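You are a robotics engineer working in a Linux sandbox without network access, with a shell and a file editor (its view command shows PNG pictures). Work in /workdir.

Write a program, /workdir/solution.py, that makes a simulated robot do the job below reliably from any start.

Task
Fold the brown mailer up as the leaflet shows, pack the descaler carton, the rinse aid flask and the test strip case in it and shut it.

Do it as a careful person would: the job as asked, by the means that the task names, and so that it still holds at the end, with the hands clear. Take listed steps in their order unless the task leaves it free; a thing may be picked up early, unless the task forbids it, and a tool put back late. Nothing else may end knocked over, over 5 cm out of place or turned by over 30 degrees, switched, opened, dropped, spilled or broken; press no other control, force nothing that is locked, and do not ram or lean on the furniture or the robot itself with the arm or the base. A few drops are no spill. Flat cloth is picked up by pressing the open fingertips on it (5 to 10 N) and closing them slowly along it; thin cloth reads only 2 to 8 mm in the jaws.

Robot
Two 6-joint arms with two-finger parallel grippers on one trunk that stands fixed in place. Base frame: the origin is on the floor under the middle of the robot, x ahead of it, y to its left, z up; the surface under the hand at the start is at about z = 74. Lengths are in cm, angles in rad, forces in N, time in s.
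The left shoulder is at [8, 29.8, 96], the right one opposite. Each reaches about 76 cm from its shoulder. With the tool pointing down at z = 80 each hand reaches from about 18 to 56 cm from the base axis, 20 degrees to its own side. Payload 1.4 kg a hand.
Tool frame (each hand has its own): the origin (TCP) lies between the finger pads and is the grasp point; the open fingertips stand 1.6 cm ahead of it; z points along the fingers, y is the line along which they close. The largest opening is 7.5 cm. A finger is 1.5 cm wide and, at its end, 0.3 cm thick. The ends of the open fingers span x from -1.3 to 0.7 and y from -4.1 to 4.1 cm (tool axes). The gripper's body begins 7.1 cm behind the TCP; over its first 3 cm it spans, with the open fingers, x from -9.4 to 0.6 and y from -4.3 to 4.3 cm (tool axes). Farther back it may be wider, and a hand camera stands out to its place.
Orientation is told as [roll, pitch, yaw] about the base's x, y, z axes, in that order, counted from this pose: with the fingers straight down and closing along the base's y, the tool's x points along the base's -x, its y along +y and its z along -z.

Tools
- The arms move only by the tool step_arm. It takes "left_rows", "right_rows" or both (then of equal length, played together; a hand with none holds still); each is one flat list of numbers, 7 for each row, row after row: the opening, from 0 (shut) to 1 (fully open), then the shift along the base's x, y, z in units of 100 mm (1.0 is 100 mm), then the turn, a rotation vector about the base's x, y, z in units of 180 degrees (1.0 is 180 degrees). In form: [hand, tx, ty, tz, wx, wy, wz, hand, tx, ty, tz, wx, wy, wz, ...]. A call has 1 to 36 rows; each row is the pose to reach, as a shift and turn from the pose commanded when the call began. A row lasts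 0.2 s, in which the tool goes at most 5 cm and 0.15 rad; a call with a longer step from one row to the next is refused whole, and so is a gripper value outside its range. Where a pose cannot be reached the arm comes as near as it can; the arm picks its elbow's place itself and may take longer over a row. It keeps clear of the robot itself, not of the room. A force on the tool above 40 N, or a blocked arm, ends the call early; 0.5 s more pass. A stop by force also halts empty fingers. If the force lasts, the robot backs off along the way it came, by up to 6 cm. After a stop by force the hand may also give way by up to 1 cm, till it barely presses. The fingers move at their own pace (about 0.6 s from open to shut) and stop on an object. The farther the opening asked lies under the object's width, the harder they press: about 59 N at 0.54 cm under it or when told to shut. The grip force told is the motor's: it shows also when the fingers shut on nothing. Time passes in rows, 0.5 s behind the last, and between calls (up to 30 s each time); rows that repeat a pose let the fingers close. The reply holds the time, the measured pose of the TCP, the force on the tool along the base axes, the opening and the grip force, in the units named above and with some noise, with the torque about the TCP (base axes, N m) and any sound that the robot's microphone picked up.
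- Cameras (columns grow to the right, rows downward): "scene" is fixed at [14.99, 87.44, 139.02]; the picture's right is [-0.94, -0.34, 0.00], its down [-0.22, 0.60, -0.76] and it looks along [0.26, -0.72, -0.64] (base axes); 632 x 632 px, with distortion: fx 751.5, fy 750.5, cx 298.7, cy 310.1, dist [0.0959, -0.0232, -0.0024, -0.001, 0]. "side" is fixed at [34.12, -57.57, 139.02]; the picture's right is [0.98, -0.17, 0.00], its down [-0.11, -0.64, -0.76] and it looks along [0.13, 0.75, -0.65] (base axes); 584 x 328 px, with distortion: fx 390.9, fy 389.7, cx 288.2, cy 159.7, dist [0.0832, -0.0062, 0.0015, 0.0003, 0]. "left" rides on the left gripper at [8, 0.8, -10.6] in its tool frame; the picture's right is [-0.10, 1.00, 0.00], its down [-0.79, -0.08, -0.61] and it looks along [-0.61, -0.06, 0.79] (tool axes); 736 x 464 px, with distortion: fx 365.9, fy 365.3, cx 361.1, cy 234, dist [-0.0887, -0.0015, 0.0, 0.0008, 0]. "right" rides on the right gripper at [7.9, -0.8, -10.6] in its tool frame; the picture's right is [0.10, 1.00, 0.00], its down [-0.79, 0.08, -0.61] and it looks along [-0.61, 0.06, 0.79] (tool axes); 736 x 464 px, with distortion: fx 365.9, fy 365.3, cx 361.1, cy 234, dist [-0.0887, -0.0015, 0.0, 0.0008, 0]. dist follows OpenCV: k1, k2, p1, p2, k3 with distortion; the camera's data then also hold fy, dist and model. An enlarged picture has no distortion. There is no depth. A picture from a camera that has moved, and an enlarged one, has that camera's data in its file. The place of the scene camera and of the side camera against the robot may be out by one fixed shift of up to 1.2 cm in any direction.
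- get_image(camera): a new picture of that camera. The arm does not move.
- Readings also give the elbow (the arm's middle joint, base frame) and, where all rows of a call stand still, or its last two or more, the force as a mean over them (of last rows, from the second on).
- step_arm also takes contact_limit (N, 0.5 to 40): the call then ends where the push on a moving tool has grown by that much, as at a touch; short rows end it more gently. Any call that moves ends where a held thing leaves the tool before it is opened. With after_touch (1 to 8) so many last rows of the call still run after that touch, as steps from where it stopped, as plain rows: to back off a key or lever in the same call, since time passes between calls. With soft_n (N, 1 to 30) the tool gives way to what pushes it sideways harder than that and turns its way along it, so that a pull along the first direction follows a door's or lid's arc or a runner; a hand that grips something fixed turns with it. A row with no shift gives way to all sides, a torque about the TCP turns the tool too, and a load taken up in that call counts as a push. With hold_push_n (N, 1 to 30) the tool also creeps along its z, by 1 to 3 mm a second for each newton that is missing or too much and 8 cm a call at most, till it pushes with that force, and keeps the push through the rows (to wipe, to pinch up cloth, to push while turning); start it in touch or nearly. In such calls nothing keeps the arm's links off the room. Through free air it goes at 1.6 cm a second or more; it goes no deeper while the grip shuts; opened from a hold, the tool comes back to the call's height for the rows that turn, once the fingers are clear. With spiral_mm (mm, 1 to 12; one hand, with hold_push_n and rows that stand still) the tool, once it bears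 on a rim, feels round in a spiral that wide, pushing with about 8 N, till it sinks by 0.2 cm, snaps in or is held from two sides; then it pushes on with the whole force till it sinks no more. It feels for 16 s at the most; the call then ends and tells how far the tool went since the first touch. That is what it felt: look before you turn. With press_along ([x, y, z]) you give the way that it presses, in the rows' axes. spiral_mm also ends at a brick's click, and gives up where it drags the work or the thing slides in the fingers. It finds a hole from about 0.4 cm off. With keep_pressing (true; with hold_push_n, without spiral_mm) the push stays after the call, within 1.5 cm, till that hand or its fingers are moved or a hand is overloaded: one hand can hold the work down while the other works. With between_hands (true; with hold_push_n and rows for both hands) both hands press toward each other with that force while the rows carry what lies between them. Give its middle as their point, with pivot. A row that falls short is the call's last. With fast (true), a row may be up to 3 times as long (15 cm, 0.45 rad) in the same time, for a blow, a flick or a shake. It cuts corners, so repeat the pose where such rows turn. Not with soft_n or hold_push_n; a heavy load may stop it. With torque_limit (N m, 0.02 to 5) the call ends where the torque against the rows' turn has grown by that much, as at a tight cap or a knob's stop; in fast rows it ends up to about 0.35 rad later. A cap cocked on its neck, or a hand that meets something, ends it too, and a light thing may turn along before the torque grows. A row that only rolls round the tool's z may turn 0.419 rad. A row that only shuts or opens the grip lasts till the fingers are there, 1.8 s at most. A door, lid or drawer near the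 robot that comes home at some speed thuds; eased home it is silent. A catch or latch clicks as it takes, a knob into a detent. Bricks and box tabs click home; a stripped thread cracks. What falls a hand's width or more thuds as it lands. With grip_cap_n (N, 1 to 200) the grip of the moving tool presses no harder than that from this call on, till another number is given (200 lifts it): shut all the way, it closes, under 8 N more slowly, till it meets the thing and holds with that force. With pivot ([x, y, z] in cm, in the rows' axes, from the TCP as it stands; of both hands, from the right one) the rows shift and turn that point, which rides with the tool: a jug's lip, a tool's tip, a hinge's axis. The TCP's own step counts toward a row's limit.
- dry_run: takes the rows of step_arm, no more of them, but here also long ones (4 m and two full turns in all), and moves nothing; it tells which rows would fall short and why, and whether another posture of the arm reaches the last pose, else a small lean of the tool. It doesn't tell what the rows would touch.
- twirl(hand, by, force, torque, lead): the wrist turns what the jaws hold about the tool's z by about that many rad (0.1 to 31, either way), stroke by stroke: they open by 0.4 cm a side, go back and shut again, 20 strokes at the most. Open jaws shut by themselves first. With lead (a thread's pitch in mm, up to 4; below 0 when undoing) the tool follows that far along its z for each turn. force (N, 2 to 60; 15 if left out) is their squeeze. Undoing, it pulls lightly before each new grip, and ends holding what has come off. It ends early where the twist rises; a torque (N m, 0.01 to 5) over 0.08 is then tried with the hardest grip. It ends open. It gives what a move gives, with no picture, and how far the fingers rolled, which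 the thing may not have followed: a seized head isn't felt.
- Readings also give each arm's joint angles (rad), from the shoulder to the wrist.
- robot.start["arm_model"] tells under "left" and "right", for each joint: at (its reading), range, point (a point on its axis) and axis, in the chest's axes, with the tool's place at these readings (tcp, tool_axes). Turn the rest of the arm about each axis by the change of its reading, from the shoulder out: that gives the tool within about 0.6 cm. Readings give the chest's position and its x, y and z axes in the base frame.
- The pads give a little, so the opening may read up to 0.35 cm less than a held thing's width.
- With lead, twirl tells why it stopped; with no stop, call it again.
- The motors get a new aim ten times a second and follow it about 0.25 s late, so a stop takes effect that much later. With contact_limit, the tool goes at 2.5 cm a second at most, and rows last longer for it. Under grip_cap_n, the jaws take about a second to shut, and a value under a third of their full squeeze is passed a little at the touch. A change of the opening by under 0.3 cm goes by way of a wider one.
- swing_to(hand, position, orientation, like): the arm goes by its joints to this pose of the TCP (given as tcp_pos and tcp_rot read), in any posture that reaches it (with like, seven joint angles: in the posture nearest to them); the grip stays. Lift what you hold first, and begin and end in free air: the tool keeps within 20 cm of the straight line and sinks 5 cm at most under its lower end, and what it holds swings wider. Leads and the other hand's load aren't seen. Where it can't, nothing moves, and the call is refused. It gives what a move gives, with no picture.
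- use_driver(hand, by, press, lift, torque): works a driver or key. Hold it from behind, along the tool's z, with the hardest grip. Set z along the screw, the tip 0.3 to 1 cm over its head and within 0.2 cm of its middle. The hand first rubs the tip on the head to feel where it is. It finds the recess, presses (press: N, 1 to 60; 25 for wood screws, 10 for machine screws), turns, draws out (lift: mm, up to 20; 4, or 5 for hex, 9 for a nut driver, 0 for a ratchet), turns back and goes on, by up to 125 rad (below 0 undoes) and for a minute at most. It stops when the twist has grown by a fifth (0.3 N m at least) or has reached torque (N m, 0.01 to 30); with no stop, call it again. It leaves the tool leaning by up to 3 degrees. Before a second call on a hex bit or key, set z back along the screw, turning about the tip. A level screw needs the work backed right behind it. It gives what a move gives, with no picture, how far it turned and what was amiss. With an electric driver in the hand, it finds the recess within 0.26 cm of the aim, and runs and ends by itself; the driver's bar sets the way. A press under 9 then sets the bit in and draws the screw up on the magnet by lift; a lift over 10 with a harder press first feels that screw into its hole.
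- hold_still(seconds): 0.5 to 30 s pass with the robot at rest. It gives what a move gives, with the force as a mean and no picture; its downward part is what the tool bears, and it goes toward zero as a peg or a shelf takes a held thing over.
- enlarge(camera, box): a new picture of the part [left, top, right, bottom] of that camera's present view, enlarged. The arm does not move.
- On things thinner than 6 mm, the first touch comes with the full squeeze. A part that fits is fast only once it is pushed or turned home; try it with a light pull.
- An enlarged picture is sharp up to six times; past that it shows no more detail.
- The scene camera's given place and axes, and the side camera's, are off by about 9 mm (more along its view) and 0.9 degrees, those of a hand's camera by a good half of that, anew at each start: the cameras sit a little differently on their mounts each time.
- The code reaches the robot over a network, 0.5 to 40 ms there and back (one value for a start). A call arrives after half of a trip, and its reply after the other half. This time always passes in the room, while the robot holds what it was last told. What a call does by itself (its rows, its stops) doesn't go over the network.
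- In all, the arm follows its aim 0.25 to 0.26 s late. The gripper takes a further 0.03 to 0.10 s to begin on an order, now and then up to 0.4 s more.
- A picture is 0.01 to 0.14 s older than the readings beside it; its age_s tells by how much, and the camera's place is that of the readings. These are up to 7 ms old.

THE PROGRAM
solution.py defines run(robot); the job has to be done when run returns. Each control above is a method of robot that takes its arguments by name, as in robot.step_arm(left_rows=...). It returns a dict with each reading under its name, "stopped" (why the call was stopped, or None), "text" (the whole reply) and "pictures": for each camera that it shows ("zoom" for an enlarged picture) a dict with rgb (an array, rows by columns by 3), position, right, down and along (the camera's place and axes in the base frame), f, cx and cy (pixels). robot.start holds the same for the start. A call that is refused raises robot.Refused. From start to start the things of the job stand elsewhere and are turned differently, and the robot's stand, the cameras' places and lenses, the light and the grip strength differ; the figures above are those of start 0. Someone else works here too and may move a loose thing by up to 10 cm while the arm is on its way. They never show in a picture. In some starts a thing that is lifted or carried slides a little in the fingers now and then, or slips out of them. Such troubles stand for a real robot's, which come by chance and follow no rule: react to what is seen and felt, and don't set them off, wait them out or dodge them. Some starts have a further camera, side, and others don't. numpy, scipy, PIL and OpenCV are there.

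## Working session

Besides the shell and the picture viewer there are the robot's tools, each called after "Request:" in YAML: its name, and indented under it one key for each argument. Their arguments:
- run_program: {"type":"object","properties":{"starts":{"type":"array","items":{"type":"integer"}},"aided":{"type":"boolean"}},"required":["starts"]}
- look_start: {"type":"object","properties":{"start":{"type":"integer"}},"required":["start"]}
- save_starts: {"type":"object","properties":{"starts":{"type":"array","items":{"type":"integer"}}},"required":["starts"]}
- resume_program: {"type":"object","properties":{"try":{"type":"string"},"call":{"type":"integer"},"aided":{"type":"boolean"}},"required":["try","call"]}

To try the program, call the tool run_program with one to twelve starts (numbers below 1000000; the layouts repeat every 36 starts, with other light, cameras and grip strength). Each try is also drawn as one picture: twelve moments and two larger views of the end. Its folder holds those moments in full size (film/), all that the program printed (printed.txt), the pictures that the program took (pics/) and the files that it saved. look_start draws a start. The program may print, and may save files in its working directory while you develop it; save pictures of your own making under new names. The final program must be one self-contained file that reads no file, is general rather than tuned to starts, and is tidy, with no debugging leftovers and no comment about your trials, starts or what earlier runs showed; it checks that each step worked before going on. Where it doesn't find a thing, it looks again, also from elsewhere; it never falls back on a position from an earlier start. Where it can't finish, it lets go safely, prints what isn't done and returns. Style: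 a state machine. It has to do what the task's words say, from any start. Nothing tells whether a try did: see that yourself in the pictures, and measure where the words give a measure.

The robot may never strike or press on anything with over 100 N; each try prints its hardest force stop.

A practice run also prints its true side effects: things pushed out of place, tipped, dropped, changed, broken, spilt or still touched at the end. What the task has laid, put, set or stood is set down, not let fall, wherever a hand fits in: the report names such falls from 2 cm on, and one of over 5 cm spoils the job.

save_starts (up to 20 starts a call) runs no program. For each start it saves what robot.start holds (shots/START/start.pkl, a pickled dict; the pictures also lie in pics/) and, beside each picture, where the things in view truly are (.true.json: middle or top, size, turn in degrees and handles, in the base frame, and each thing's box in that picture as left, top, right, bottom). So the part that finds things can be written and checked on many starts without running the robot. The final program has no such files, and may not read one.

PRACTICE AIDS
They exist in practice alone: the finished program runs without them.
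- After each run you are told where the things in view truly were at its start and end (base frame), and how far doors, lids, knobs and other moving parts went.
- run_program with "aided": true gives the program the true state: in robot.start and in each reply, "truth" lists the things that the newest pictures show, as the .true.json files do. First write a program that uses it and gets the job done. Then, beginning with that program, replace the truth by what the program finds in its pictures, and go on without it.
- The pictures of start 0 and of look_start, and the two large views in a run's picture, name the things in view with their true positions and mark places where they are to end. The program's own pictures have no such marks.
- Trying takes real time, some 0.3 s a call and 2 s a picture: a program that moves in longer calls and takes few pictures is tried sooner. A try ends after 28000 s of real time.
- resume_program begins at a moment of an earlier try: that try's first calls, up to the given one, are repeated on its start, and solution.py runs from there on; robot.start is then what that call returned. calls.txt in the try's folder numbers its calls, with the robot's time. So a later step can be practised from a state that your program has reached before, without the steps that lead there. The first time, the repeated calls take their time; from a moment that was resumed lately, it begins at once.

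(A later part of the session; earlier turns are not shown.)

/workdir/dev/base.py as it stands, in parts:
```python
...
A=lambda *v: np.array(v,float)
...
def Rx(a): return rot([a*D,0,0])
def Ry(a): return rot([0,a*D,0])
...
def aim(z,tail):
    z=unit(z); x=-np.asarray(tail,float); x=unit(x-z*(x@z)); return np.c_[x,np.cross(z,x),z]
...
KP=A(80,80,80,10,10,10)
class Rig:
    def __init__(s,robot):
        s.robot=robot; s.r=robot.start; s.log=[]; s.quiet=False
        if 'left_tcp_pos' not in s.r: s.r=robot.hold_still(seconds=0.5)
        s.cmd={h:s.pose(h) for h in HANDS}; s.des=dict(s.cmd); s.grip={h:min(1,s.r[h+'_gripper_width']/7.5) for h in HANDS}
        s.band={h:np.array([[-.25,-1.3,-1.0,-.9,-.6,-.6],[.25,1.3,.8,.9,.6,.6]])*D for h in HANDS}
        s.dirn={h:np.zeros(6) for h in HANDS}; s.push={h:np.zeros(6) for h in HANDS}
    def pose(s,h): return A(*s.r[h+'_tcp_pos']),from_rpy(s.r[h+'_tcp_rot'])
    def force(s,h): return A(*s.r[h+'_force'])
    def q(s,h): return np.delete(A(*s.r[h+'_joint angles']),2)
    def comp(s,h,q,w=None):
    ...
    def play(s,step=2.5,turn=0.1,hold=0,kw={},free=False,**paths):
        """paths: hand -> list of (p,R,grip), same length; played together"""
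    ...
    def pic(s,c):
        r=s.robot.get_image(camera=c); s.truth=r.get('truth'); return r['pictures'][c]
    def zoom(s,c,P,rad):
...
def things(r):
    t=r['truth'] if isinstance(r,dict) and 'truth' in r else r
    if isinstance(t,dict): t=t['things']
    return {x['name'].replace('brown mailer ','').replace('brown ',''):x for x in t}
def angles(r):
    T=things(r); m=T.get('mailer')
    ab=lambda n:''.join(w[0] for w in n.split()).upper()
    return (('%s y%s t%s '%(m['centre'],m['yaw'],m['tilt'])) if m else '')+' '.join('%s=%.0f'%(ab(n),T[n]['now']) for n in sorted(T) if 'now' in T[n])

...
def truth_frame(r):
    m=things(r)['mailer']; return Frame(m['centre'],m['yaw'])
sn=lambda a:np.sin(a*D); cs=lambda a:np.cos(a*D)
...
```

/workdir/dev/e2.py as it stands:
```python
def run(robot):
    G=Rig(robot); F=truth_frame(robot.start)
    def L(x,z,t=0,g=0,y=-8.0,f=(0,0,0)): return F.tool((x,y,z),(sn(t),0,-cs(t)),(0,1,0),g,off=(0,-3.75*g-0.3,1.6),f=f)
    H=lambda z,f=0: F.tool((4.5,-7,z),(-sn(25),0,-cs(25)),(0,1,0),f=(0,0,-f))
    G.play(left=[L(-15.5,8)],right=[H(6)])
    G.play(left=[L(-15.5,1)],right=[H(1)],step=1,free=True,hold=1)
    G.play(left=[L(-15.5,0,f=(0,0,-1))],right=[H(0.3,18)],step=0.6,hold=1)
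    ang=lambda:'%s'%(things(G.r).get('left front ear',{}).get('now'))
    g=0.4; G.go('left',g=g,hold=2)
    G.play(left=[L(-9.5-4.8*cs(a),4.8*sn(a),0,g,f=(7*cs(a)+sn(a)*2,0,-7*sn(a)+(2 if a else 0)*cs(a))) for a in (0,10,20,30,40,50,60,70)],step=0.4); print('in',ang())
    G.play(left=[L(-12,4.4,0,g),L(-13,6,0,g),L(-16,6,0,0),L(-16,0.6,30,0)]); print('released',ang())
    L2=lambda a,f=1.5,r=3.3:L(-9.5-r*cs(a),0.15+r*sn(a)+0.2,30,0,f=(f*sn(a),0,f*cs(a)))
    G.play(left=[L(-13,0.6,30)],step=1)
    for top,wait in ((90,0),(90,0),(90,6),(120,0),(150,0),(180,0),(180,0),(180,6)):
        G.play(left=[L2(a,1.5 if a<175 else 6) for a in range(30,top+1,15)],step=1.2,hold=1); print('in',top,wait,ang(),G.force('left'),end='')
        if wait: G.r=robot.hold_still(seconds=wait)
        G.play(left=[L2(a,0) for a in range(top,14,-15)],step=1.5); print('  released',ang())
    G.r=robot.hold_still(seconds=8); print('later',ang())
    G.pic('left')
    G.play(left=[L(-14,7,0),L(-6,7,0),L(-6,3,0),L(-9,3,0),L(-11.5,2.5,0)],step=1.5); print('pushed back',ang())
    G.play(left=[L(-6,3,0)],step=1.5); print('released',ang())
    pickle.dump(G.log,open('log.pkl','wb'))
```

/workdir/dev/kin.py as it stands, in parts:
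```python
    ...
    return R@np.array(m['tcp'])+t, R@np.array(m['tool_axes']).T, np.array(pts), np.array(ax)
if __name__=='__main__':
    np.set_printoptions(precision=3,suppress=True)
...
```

```bash
cd /workdir
mkdir -p sim; cat > sim/model.py <<'E'
"""own offline model of the cell (design aid only)"""
import numpy as np, mujoco
from scipy.spatial import ConvexHull
from scipy.spatial.transform import Rotation as Ro
D=np.pi/180
T=0.15
def mir(p): return [(-x,y) for x,y in p]
def flip(p): return [(x,-y) for x,y in p]
def sym(p): return p+mir(p)[::-1]
EAR=[(9.49,5.68),(13.95,5.68),(14.35,6.08),(14.35,10.55),(11.85,11.98),(9.49,12.15)]
WING=[(8.72,12.57),(9.9,12.7),(11.0,13.1),(12.9,14.6),(14.7,16.85),(14.7,19.55),(13.2,20.5),(8.72,22.1)]
# name: parent, pivot(x,y), axis(x,y), outline, crease length
PAN={'base':(None,(0,0),None,sym([(9.82,-5.39),(9.82,5.39)]),0),
 'front wall':('base',(0,-5.39),(-1,0),sym([(9.49,-12.3),(9.49,-5.39)]),19),
 'back wall':('base',(0,5.39),(1,0),sym([(9.49,5.39),(9.49,12.3)]),19),
 'lid':('back wall',(0,12.3),(1,0),sym([(8.72,12.3),(8.72,22.76)]),17.4),
 'tuck flap':('lid',(0,22.76),(1,0),sym([(8.35,22.76),(8.35,26.6),(7.6,28.3),(5.9,29.0)]),16.7)}
for nm,s in (('right',1),('left',-1)):
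    f=(lambda p:p) if s>0 else mir
    PAN[nm+' front ear']=('front wall',(s*9.49,0),(0,-s),f(flip(EAR)),6.4)
    PAN[nm+' back ear']=('back wall',(s*9.49,0),(0,-s),f(EAR),6.4)
    PAN[nm+' lid wing']=('lid',(s*8.72,0),(0,-s),f(WING),9.5)
    PAN[nm+' outer wall']=('base',(s*9.82,0),(0,-s),f([(9.82,-5.5),(16.73,-5.5),(16.73,5.5),(9.82,5.5)]),10.8)
    PAN[nm+' wall top']=(nm+' outer wall',(s*16.73,0),(0,-s),f([(16.73,-5.13),(17.41,-5.13),(17.41,5.13),(16.73,5.13)]),10.3)
    PAN[nm+' inner wall']=(nm+' wall top',(s*17.41,0),(0,-s),f([(17.41,-5.13),(24.12,-4.82),(24.12,4.82),(17.41,5.13)]),10.3)
ITEMS={'descaler carton':((8.5,5,1.8),0.05,'.9 .4 .1 1'),'rinse aid flask':((9.1,4.6,2),0.06,'.1 .25 .8 1'),'test strip case':((7.6,4.4,1.6),0.03,'.05 .55 .5 1')}
V=lambda a:' '.join('%.6g'%x for x in np.ravel(a))
C=lambda *a:V(np.array(a,float)/100)
TIP=[(0.6,0,1.6),(-0.6,0,1.6),(0.6,0.3,1.6),(-0.6,0.3,1.6),(-1.75,0,0.3),(-1.75,0.35,0.3),(0.6,0,-1.15),(0.6,0.88,-1.15),(-1,0.88,-1.15),(-3.05,0,-1.15),(-3.05,0.45,-1.15)]
MID=[(0.6,0,-1.15),(0.6,0.88,-1.15),(-1,0.88,-1.15),(-3.05,0,-1.15),(-3.05,0.45,-1.15),(-4.9,0,-3.2),(-4.9,0.7,-3.2),(0.6,2.85,-5.3),(-2,2.85,-5.3),(0.6,0,-6.8),(0.6,2.6,-6.8),(-5,0,-6.8),(-5,2,-6.8)]
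TAIL=[(-4.9,0,-3.2),(-4.9,0.7,-3.2),(-6.35,0,-4.2),(-9.5,0,-5.25),(-9.5,0.8,-5.25),(-9.5,0,-6.8),(-9.5,1,-6.8),(-4.9,0,-6.8),(-4.9,2,-6.8)]
def xml(c,yaw,items,edge=22,mu_f=1.0,mu_c=0.45):
    asset=[]; 
    def panel(n):
        par,pv,ax,out,L=PAN[n]; p0=PAN[par][1] if par else (0,0); k=n.replace(' ','_')
        asset.append('<mesh name="%s" vertex="%s"/>'%(k,C(*[(x-pv[0],y-pv[1],z) for x,y in out for z in (-T,T)])))
        s='<body name="%s" '%k
        if par: s+='pos="%s"><joint name="%s" axis="%d %d 0" range="%d %d" damping="%g" armature="1e-5" stiffness="%g" solreflimit="0.004 1" solimplimit="0.99 0.999 0.001"/>'%(C(pv[0]-p0[0],pv[1]-p0[1],0),k,*ax,-100,100 if ('top' in n or 'inner' in n) else 172,L*6e-4,L*0.0167)
        else: s+='pos="%s" euler="0 0 %g"><freejoint name="base"/>'%(C(c[0],c[1],74.15),yaw)
        s+='<geom name="%s" type="mesh" mesh="%s" density="170" friction="%g" rgba=".76 .6 .4 1"/>'%(k,k,mu_c)
        return s+''.join(panel(m) for m in PAN if PAN[m][0]==n)+'</body>'
    blank=panel('base'); arms=''; act=''; eq=''
    for i,(nm,P) in enumerate((('tip',TIP),('mid',MID),('tail',TAIL))):
        for s in (1,-1): asset.append('<mesh name="%s%d" vertex="%s"/>'%(nm,s,C(*[(x,s*y,z) for x,y,z in P])))
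    for h,sg,ct,ca in (('left',1,2,5),('right',-1,4,3)):
        g='contype="%d" conaffinity="%d" rgba="%s" friction="%g"'%(ct,ca,'.25 .25 .3 1' if sg>0 else '.32 .25 .25 1',mu_f)
        J=lambda i,ax,fr,kd:'<joint name="%s%d" axis="%s" frictionloss="%g" damping="%g" armature="0.03" solreffriction="0.004 1" solimpfriction="0.999 0.9999 0.001"/>'%(h,i,V(ax),fr,kd)
        I=lambda m:'<inertial pos="0 0 0" mass="%g" diaginertia="%s"/>'%(m,V([m*2e-3]*3))
        fing=''.join('<body name="%s_f%d" gravcomp="1"><joint name="%s_f%d" type="slide" axis="0 %d 0" range="0 0.0375" damping="60" armature="0.5"/>%s%s</body>'%(h,s,h,s,s,I(0.05),''.join('<geom name="%s_%s%d" type="mesh" mesh="%s%d" condim="4" %s/>'%(h,n,s,n,s,g) for n in ('tip','mid','tail'))) for s in (1,-1))
        arms+=f'''<body pos="{C(6,30*sg,96)}" gravcomp="1">{J(0,(0,0,-sg),.35,5)}{I(.5)}
<body pos="{C(2,0,0)}" gravcomp="1">{J(1,(0,1,0),1.8,5)}{I(1)}<geom name="{h}_upper" type="capsule" fromto="{C(0,0,0,0,0,26.4)}" size=".035" {g}/>
<body pos="{C(0,0,26.4)}" gravcomp="1">{J(2,(0,1,0),1.26,5)}{I(1)}<geom name="{h}_fore" type="capsule" fromto="{C(-6,0,5,-6,0,24.5)}" size=".032" {g}/>
<body pos="{C(-6,0,24.5)}" gravcomp="1">{J(3,(0,1,0),.16,1.5)}{I(.5)}<geom name="{h}_j4" type="cylinder" fromto="{C(0,-3.5,0,0,3.5,0)}" size=".031" {g}/>
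<body pos="{C(0,0,7.4)}" euler="0 180 0" gravcomp="1"><geom name="{h}_j5" type="cylinder" fromto="{C(2,0,0,7.5,0,0)}" size=".029" {g}/>{I(.3)}
<body euler="{-sg*90} 0 0" gravcomp="1">{J(4,(sg,0,0),.1,1.5)}{I(.3)}
<body euler="0 180 0" gravcomp="1">{J(5,(0,0,-sg),.1,1.5)}{I(.4)}<geom name="{h}_cyl" type="cylinder" fromto="{C(0,0,-3,0,0,8)}" size=".0295" {g}/>
<body name="{h}_tcp" pos="{C(4.4,0,16.63)}" gravcomp="1">{I(.1)}<geom name="{h}_plate" type="box" pos="{C(-4.4,0,-7.85)}" size="{C(5,4.3,.75)}" {g}/>
<geom name="{h}_cam" type="box" pos="{C(8.7,.8*sg,-11.5)}" euler="0 -37.6 0" size="{C(2.1,2.1,1.2)}" {g}/><geom name="{h}_stalk" type="capsule" fromto="{C(-2,0,-13,7.5,.8*sg,-13)}" size=".009" {g}/>{fing}</body></body></body></body></body></body></body></body>'''
        for i,k in enumerate((80,80,80,10,10,10)): act+='<position name="%s%d" joint="%s%d" kp="%g" forcerange="-28 28"/>'%(h,i,h,i,k)
        act+='<position name="%s_g" joint="%s_f1" kp="44000" forcerange="-118 118"/>'%(h,h)
        eq+='<joint joint1="%s_f1" joint2="%s_f-1" solref="0.004 1" solimp="0.99 0.999 0.001"/>'%(h,h)
    its=''.join('<body name="%s" pos="%s" euler="0 0 %g"><freejoint/><geom name="%s" type="box" size="%s" mass="%g" friction="0.5" rgba="%s"/></body>'%(n.replace(' ','_'),C(x,y,74+ITEMS[n][0][2]/2),a,n.replace(' ','_'),C(*np.array(ITEMS[n][0])/2),ITEMS[n][1],ITEMS[n][2]) for n,(x,y,a) in items.items())
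    ex=''.join('<exclude body1="%s_outer_wall" body2="%s_inner_wall"/>'%(s,s) for s in ('left','right'))
    ex+=''.join('<exclude body1="%s_%s" body2="%s"/>'%(s,a,b) for s in ('left','right') for a,b in (('inner_wall','base'),))
    for s in ('left','right'):
        k=1 if s=='right' else -1
        eq+='<connect name="%s_latch" site1="%s_a" site2="%s_b" active="false" solref="0.01 1"/>'%(s,s,s)
        blank=blank.replace('<geom name="%s_inner_wall"'%s,'<site name="%s_a" pos="%s"/><geom name="%s_inner_wall"'%(s,C(k*6.8,0,0),s)).replace('<geom name="base"','<site name="%s_b" pos="%s"/><geom name="base"'%(s,C(k*9.14,0,0.11)))
    return f'''<mujoco><compiler angle="degree"/><option timestep="0.002" integrator="implicitfast" cone="elliptic" impratio="5"><flag multiccd="enable"/></option>
<default><geom solref="0.004 1" solimp="0.98 0.995 0.001" conaffinity="7"/></default><asset>{''.join(asset)}</asset>
<worldbody><geom name="table" type="box" pos="{C(edge+40,0,72)}" size="{C(40,70,2)}" friction="{mu_c}" rgba=".45 .46 .48 1"/>{arms}{blank}{its}</worldbody>
<contact>{ex}</contact><equality>{eq}</equality><actuator>{act}</actuator></mujoco>'''
E
cat > sim/robot.py <<'E'
import sys,os; sys.path.insert(0,os.path.dirname(__file__))
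import numpy as np, mujoco, cv2, pickle, copy
from model import *
import importlib.util
K={}; exec(open('/workdir/dev/base.py').read(),K)
ik,fk,jac,rot,rvec,to_rpy,LO,HI=[K[n] for n in 'ik fk jac rot rvec to_rpy LO HI'.split()]
HANDS=('left','right'); KP=np.array([80,80,80,10,10,10.])
class Refused(Exception): pass
class Sim:
    Refused=Refused
    def __init__(s,c=(40,0),yaw=-90,items={},edge=22,seed=None,err=0,stiff=1,**kw):
        s.m=mujoco.MjModel.from_xml_string(xml(c,yaw,items,edge,**kw)); s.d=mujoco.MjData(s.m); m=s.m; s.items=list(items)
        s.names=[n for n in PAN if n!='base']; s.jid=np.array([m.joint(n.replace(' ','_')).id for n in s.names]); s.ja=m.jnt_qposadr[s.jid]
        m.jnt_stiffness[s.jid]*=stiff
        s.rest=np.zeros(len(s.jid)); s.ref=s.rest.copy()
        s.qa={h:np.array([m.joint(h+str(i)).qposadr[0] for i in range(6)]) for h in HANDS}; s.ca={h:m.actuator(h+'0').id for h in HANDS}
        rng=np.random.default_rng(seed); s.off={h:err*rng.normal(size=6)*np.array([.25,.25,.25,.4,.4,2])*D for h in HANDS}
        s.cmd={}; s.g={h:1. for h in HANDS}; s.gnow={h:1. for h in HANDS}; s.qt={}
        for h,p in (('left',(29,27,100)),('right',(29,-27,100))):
            s.cmd[h]=(np.array(p,float),K['DOWN']); q=ik(h,*s.cmd[h]); s.d.qpos[s.qa[h]]=q+s.off[h]; s.qt[h]=q; s.d.ctrl[s.ca[h]:s.ca[h]+7]=[*(q+s.off[h]),0.0375]
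            for k in (1,-1): s.d.joint('%s_f%d'%(h,k)).qpos=0.0375
        s.frames=[]; s.hits={}; s.sounds=[]; s.calls=0; s.maxf=0; s.every=0; s.tnext=0
        mujoco.mj_forward(m,s.d); s.start=s.reply(None); s.start['pictures']={}
    def set_angles(s,a):
        for n,v in a.items():
            i=s.names.index(n); s.d.qpos[s.ja[i]]=s.rest[i]=s.ref[i]=v*D
        s.m.qpos_spring[s.ja]=s.rest; mujoco.mj_forward(s.m,s.d); s.start=s.reply(None); s.start['pictures']={}
    def crease(s,dt):
        q=s.d.qpos[s.ja]; r=s.rest; up=q>r
        a=np.minimum(0.49*q,q-6*D); b=np.minimum(0.595*q,q-6*D)
        rn=np.where(up,np.maximum(r,np.minimum(a,q)),r); rn=np.where(up&(rn<b),rn+(b-rn)*dt/5.5,rn)
        s.ref=np.where(rn>r,rn,s.ref)
        lo=s.ref-0.53*np.maximum(s.ref-q-np.where(s.ref>10*D,2.5,9)*D,0)
        s.rest=np.where(~up,np.minimum(rn,lo),rn); s.m.qpos_spring[s.ja]=s.rest
        for k in HANDS:
            e=s.m.equality(k+'_latch').id
            if not s.d.eq_active[e] and np.linalg.norm(s.d.site(k+'_a').xpos-s.d.site(k+'_b').xpos)<0.002: s.d.eq_active[e]=1; s.sounds.append('click')
    def q(s,h): return s.d.qpos[s.qa[h]]-s.off[h]
    def wrench(s,h):
        tau=s.d.actuator_force[s.ca[h]:s.ca[h]+6]-s.m.dof_damping[s.qa[h]]*s.d.qvel[s.qa[h]]; J=jac(h,s.q(h)); J[:3]/=100
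        return -np.linalg.lstsq(J.T,tau,rcond=1e-3)[0]
    def advance(s,T,q1=None):
        n=int(round(T/0.01)); q0=dict(s.qt)
        for i in range(n):
            for h in HANDS:
                if q1 and h in q1: s.qt[h]=q0[h]+(q1[h]-q0[h])*(i+1)/n
                c=s.d.ctrl[s.ca[h]:s.ca[h]+6]; c+=(s.qt[h]+s.off[h]-c)*0.08
                s.gnow[h]+=np.clip(s.g[h]-s.gnow[h],-1/60,1/60); s.d.ctrl[s.ca[h]+6]=0.0375*s.gnow[h]-(0.003 if s.gnow[h]<0.01 else 0)
            mujoco.mj_step(s.m,s.d,5); s.crease(0.01)
        s.note()
        if s.every and s.d.time>=s.tnext: s.tnext=s.d.time+s.every; s.snap()
    def note(s):
        f=np.zeros(6)
        for i,c in enumerate(s.d.contact):
            a,b=s.m.geom(c.geom1).name,s.m.geom(c.geom2).name
            ra,rb=[x.split('_')[-1].rstrip('-1') in ('mid','tail','plate','cam','stalk','cyl','j4','j5','fore','upper','tip') for x in (a,b)]
            if not(ra or rb): continue
            if rb and not ra: a,b=b,a
            mujoco.mj_contactForce(s.m,s.d,i,f)
            if f[0]>0.1 and (ra and rb or 'tip' not in a):
                e=s.hits.setdefault((a,b),[s.d.time,s.d.time,0]); e[1]=s.d.time; e[2]=max(e[2],f[0])
    def report(s):
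        if s.hits: print('   hits:','; '.join('%s/%s t%.0f-%.0f %.1fN'%(*k,*v) for k,v in s.hits.items()))
        s.hits={}
    def truth(s):
        b=s.d.body('base'); R=b.xmat.reshape(3,3)
        out=[dict(name='brown mailer',centre=[round(float(x),1) for x in b.xpos*100],yaw=round(float(np.arctan2(R[1,0],R[0,0])/D)),tilt=round(float(np.arccos(min(1,R[2,2]))/D)))]
        out+=[dict(name='brown mailer '+n,now=round(float(s.d.qpos[a]/D),1)) for n,a in zip(s.names,s.ja)]
        for n in s.items:
            b=s.d.body(n.replace(' ','_')); R=b.xmat.reshape(3,3); out.append(dict(name=n,centre=[round(float(x),1) for x in b.xpos*100],yaw=round(float(np.arctan2(R[1,0],R[0,0])/D)),tilt=round(float(np.arccos(min(1,R[2,2]))/D))))
        return out
    def reply(s,stopped,text=''):
        r=dict(t=round(s.d.time,1),stopped=stopped,text=text+''.join('\nsound: '+x for x in s.sounds),truth=s.truth(),pictures={}); s.sounds=[]; r['text']='t:'+r['text']
        for h in HANDS:
            q=s.q(h); p,R=fk(h,q); w=s.wrench(h)
            r.update({h+'_tcp_pos':list(p.round(2)),h+'_tcp_rot':list(to_rpy(R).round(3)),h+'_force':list(w[:3].round(1)),h+'_torque':list(w[3:].round(2)),h+'_joint angles':list(np.insert(q,2,0).round(3)),
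              h+'_gripper_width':round(float(200*s.d.joint(h+'_f1').qpos[0]),2),h+'_gripper_force':round(max(0,float(-s.d.actuator_force[s.ca[h]+6]/2)),1)})
        return r
    def step_arm(s,left_rows=None,right_rows=None,grip_cap_n=None,**kw):
        rows={h:np.reshape(r,(-1,7)) for h,r in (('left',left_rows),('right',right_rows)) if r is not None}; c0=dict(s.cmd); s.calls+=1; stopped=None; text=''
        for h,r in rows.items():
            if len(r)>36: raise Refused('rows')
            d=np.diff(np.vstack([np.zeros(7),r]),axis=0)
            if np.linalg.norm(d[:,1:4],axis=1).max()>0.5: raise Refused('step too long')
            Rs=[np.eye(3)]+[rot(x[4:]*np.pi) for x in r]
            if max(np.linalg.norm(rvec(b@a.T)) for a,b in zip(Rs,Rs[1:]))>0.151: raise Refused('turn too long')
            if grip_cap_n: s.m.actuator_forcerange[s.ca[h]+6]=(-2*min(59,grip_cap_n),118)
        for i in range(len(next(iter(rows.values())))):
            q1={}
            for h,r in rows.items():
                s.cmd[h]=(c0[h][0]+10*r[i,1:4],rot(r[i,4:]*np.pi)@c0[h][1]); s.g[h]=r[i,0]; q=ik(h,*s.cmd[h])
                if q is None or (q<LO-1e-3).any() or (q>HI+1e-3).any(): text='\nrow out of reach'
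                else: q1[h]=q
            s.advance(0.2,q1)
            f=max(np.linalg.norm(s.wrench(h)[:3]) for h in rows); s.maxf=max(s.maxf,f)
            if f>40: stopped='force'; text='\nforce stop'
            if text:
                for h in rows: s.qt[h]=s.q(h); s.cmd[h]=fk(h,s.qt[h])
                break
        s.advance(0.5)
        return s.reply(stopped,text)
    def hold_still(s,seconds):
        for i in range(int(np.ceil(seconds/0.5))): s.advance(0.5)
        return s.reply(None)
    def get_image(s,camera): return dict(truth=s.truth(),pictures={camera:None})
    def snap(s,tag=''): s.frames.append((s.d.geom_xpos.copy(),s.d.geom_xmat.copy(),'%s t%.1f'%(tag,s.d.time),s.d.body('base').xpos.copy(),s.d.body('base').xmat.copy()))
    def save(s): return pickle.dumps({k:v for k,v in s.__dict__.items() if k not in('frames','faces')})
    def load(s,b): s.__dict__.update(pickle.loads(b)); s.frames=[]
    def hulls(s):
        m=s.m; s.faces=[]
        for i in range(m.ngeom):
            t=m.geom_type[i]; z=m.geom_size[i]
            if t==7: a=m.mesh_vertadr[m.geom_dataid[i]]; v=m.mesh_vert[a:a+m.mesh_vertnum[m.geom_dataid[i]]].astype(float)
            elif t==6: v=np.array([[a,b,c] for a in(-1,1) for b in(-1,1) for c in(-1,1)])*z
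            else: v=np.array([[z[0]*np.cos(a),z[0]*np.sin(a),c*z[1]] for a in np.arange(10)*np.pi/5 for c in(-1,1)])
            H=ConvexHull(v); F=[]
            for e in np.unique(H.equations.round(4),axis=0):
                p=v[abs(v@e[:3]+e[3])<1.5e-4]
                if len(p)<3: continue
                c=p.mean(0); u=p[0]-c; w=np.cross(e[:3],u); F.append((p[np.argsort(np.arctan2((p-c)@w,(p-c)@u))],e[:3]))
            s.faces.append(F)
    def draw(s,fr,az,el,span=44,W=400,H=300,at=(0,0,8),yaw=None):
        """orthographic; az=0 looks from the box's front"""
        if not hasattr(s,'faces'): s.hulls()
        X,M,tag,bp,bm=fr; y=np.arctan2(bm[3],bm[0]) if yaw is None else yaw*D; B=rot([0,0,y]); c=np.array([bp[0],bp[1],.74])+B@np.array(at)/100
        R=rot([0,0,y+az*D])@rot([-el*D,0,0]); E=np.c_[R[:,0],-R[:,2],R[:,1]]; k=W/span*100
        im=np.full((H,W,3),235,np.uint8); Z=np.full((H,W),9.,np.float32); U,Vv=np.meshgrid(np.arange(W,dtype=np.float32),np.arange(H,dtype=np.float32))
        for i,F in enumerate(s.faces):
            G=M[i].reshape(3,3)
            for p,n in F:
                n=E.T@G@n
                if n[2]>-0.02: continue
                q=(p@G.T+X[i]-c)@E; uv=q[:,:2]*k+(W/2,H/2); a=np.maximum(np.floor(uv.min(0)).astype(int),0); b=np.minimum(np.ceil(uv.max(0)).astype(int)+1,(W,H))
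                if (b<=a).any(): continue
                mk=np.zeros((b[1]-a[1],b[0]-a[0]),np.uint8); P=((uv-a)*16).round().astype(np.int32); cv2.fillConvexPoly(mk,P,1,8,4); cv2.polylines(mk,[P],True,2,1,8,4)
                sl=np.s_[a[1]:b[1],a[0]:b[0]]; z=np.clip(q[0,2]-(n[0]*(U[sl]-uv[0,0])+n[1]*(Vv[sl]-uv[0,1]))/k/n[2],q[:,2].min(),q[:,2].max())
                ok=(mk>0)&(z<Z[sl]+2e-4); Z[sl][ok]=z[ok]; col=s.m.geom_rgba[i,2::-1]*255*(0.75+0.45*(n@[-.35,-.6,-.7]))
                im[sl][ok]=np.clip(col,0,255); im[sl][ok&(mk==2)]=np.clip(col*0.55,0,255)
        cv2.putText(im,tag,(3,13),0,0.45,(0,0,200),1); return im
    def film(s,out,views=((25,30),),cols=4,n=None,**kw):
        fr=s.frames
        if n and len(fr)>n: fr=[fr[int(round(i))] for i in np.linspace(0,len(fr)-1,n)]
        ims=[s.draw(f,*v,**kw) for f in fr for v in views]; ims+=[ims[0]*0]*(-len(ims)%cols)
        cv2.imwrite(out,np.vstack([np.hstack(ims[i:i+cols]) for i in range(0,len(ims),cols)]))
if __name__=='__main__':
    import time
    S=Sim((41.6,-2.1),-83,edge=25)
    for h in HANDS:
        q=np.array([.3,.4,1.2,.5,1.2,.7]); S2=copy.copy(S.d); S2.qpos[S.qa[h]]=q; mujoco.mj_kinematics(S.m,S2); b=S2.body(h+'_tcp'); p,R=fk(h,q); print(b.xpos*100-p,abs(b.xmat.reshape(3,3)-R).max())
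    exec(open('/workdir/dev/e2.py').read().replace("pickle.dump","#"),K); S.every=3; t=time.time(); K['run'](S); print(S.d.time,time.time()-t); S.report(); S.film('/workdir/view/a.png',n=8)
E
python3 sim/robot.py
```

```text
[ 0. -0.  0.] 3.885780586188048e-16
[0. 0. 0.] 3.885780586188048e-16
in 81.9
released 40.7
in 90 0 86.4 [-5.8  5.7  0.1]  released 43.2
in 90 0 84.3 [-6.1  5.6 -0.3]  released 44.6
in 90 6 85.7 [-6.3  5.7 -0.2]  released 49.2
in 120 0 115.5 [-8.6  7.9  7.3]  released 58.1
in 150 0 143.9 [-8.2  7.6  8.8]  released 72.6
in 180 0 172.0 [-8.   5.4 14.2]  released 88.4
in 180 0 172.0 [-7.6  4.8 13.5]  released 92.0
in 180 6 172.0 [-8.1  4.8 13.8]  released 99.7
later 99.7
pushed back 48.7
released 73.9
80.09999999999472 10.55637264251709
```

View /workdir/view/a.png

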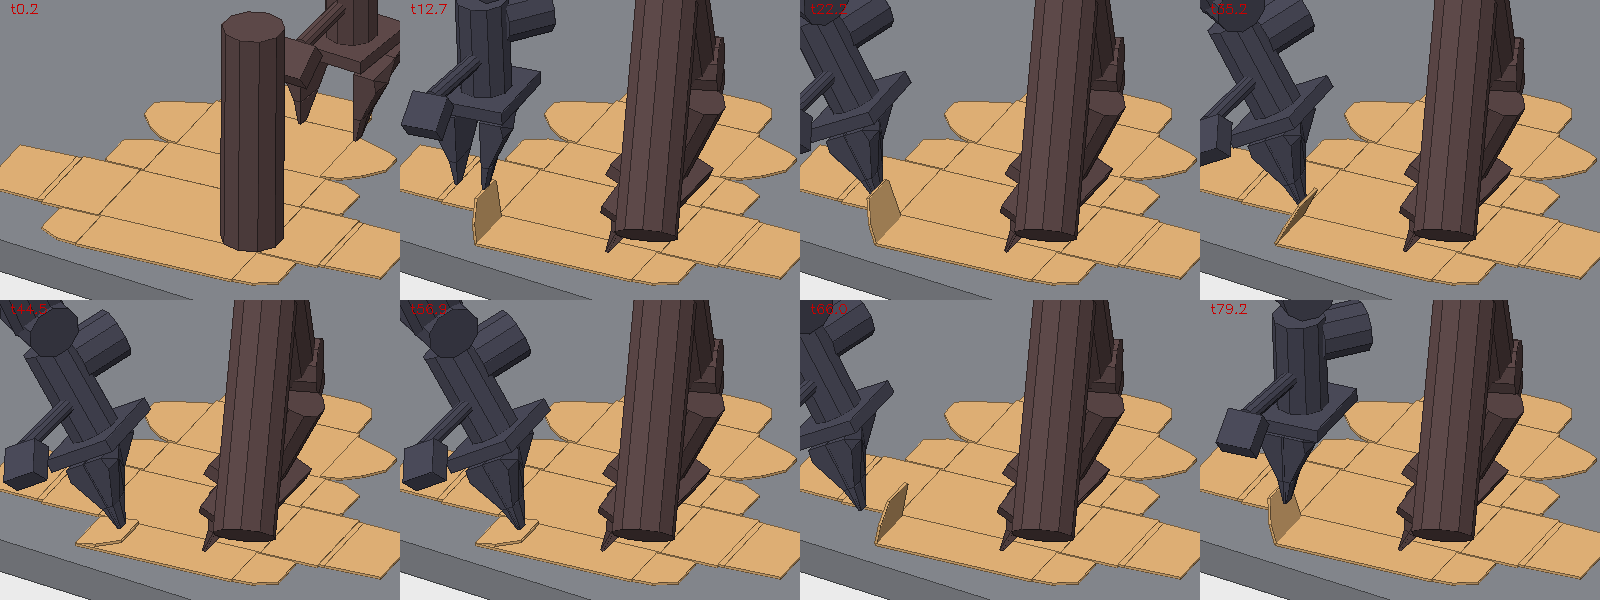

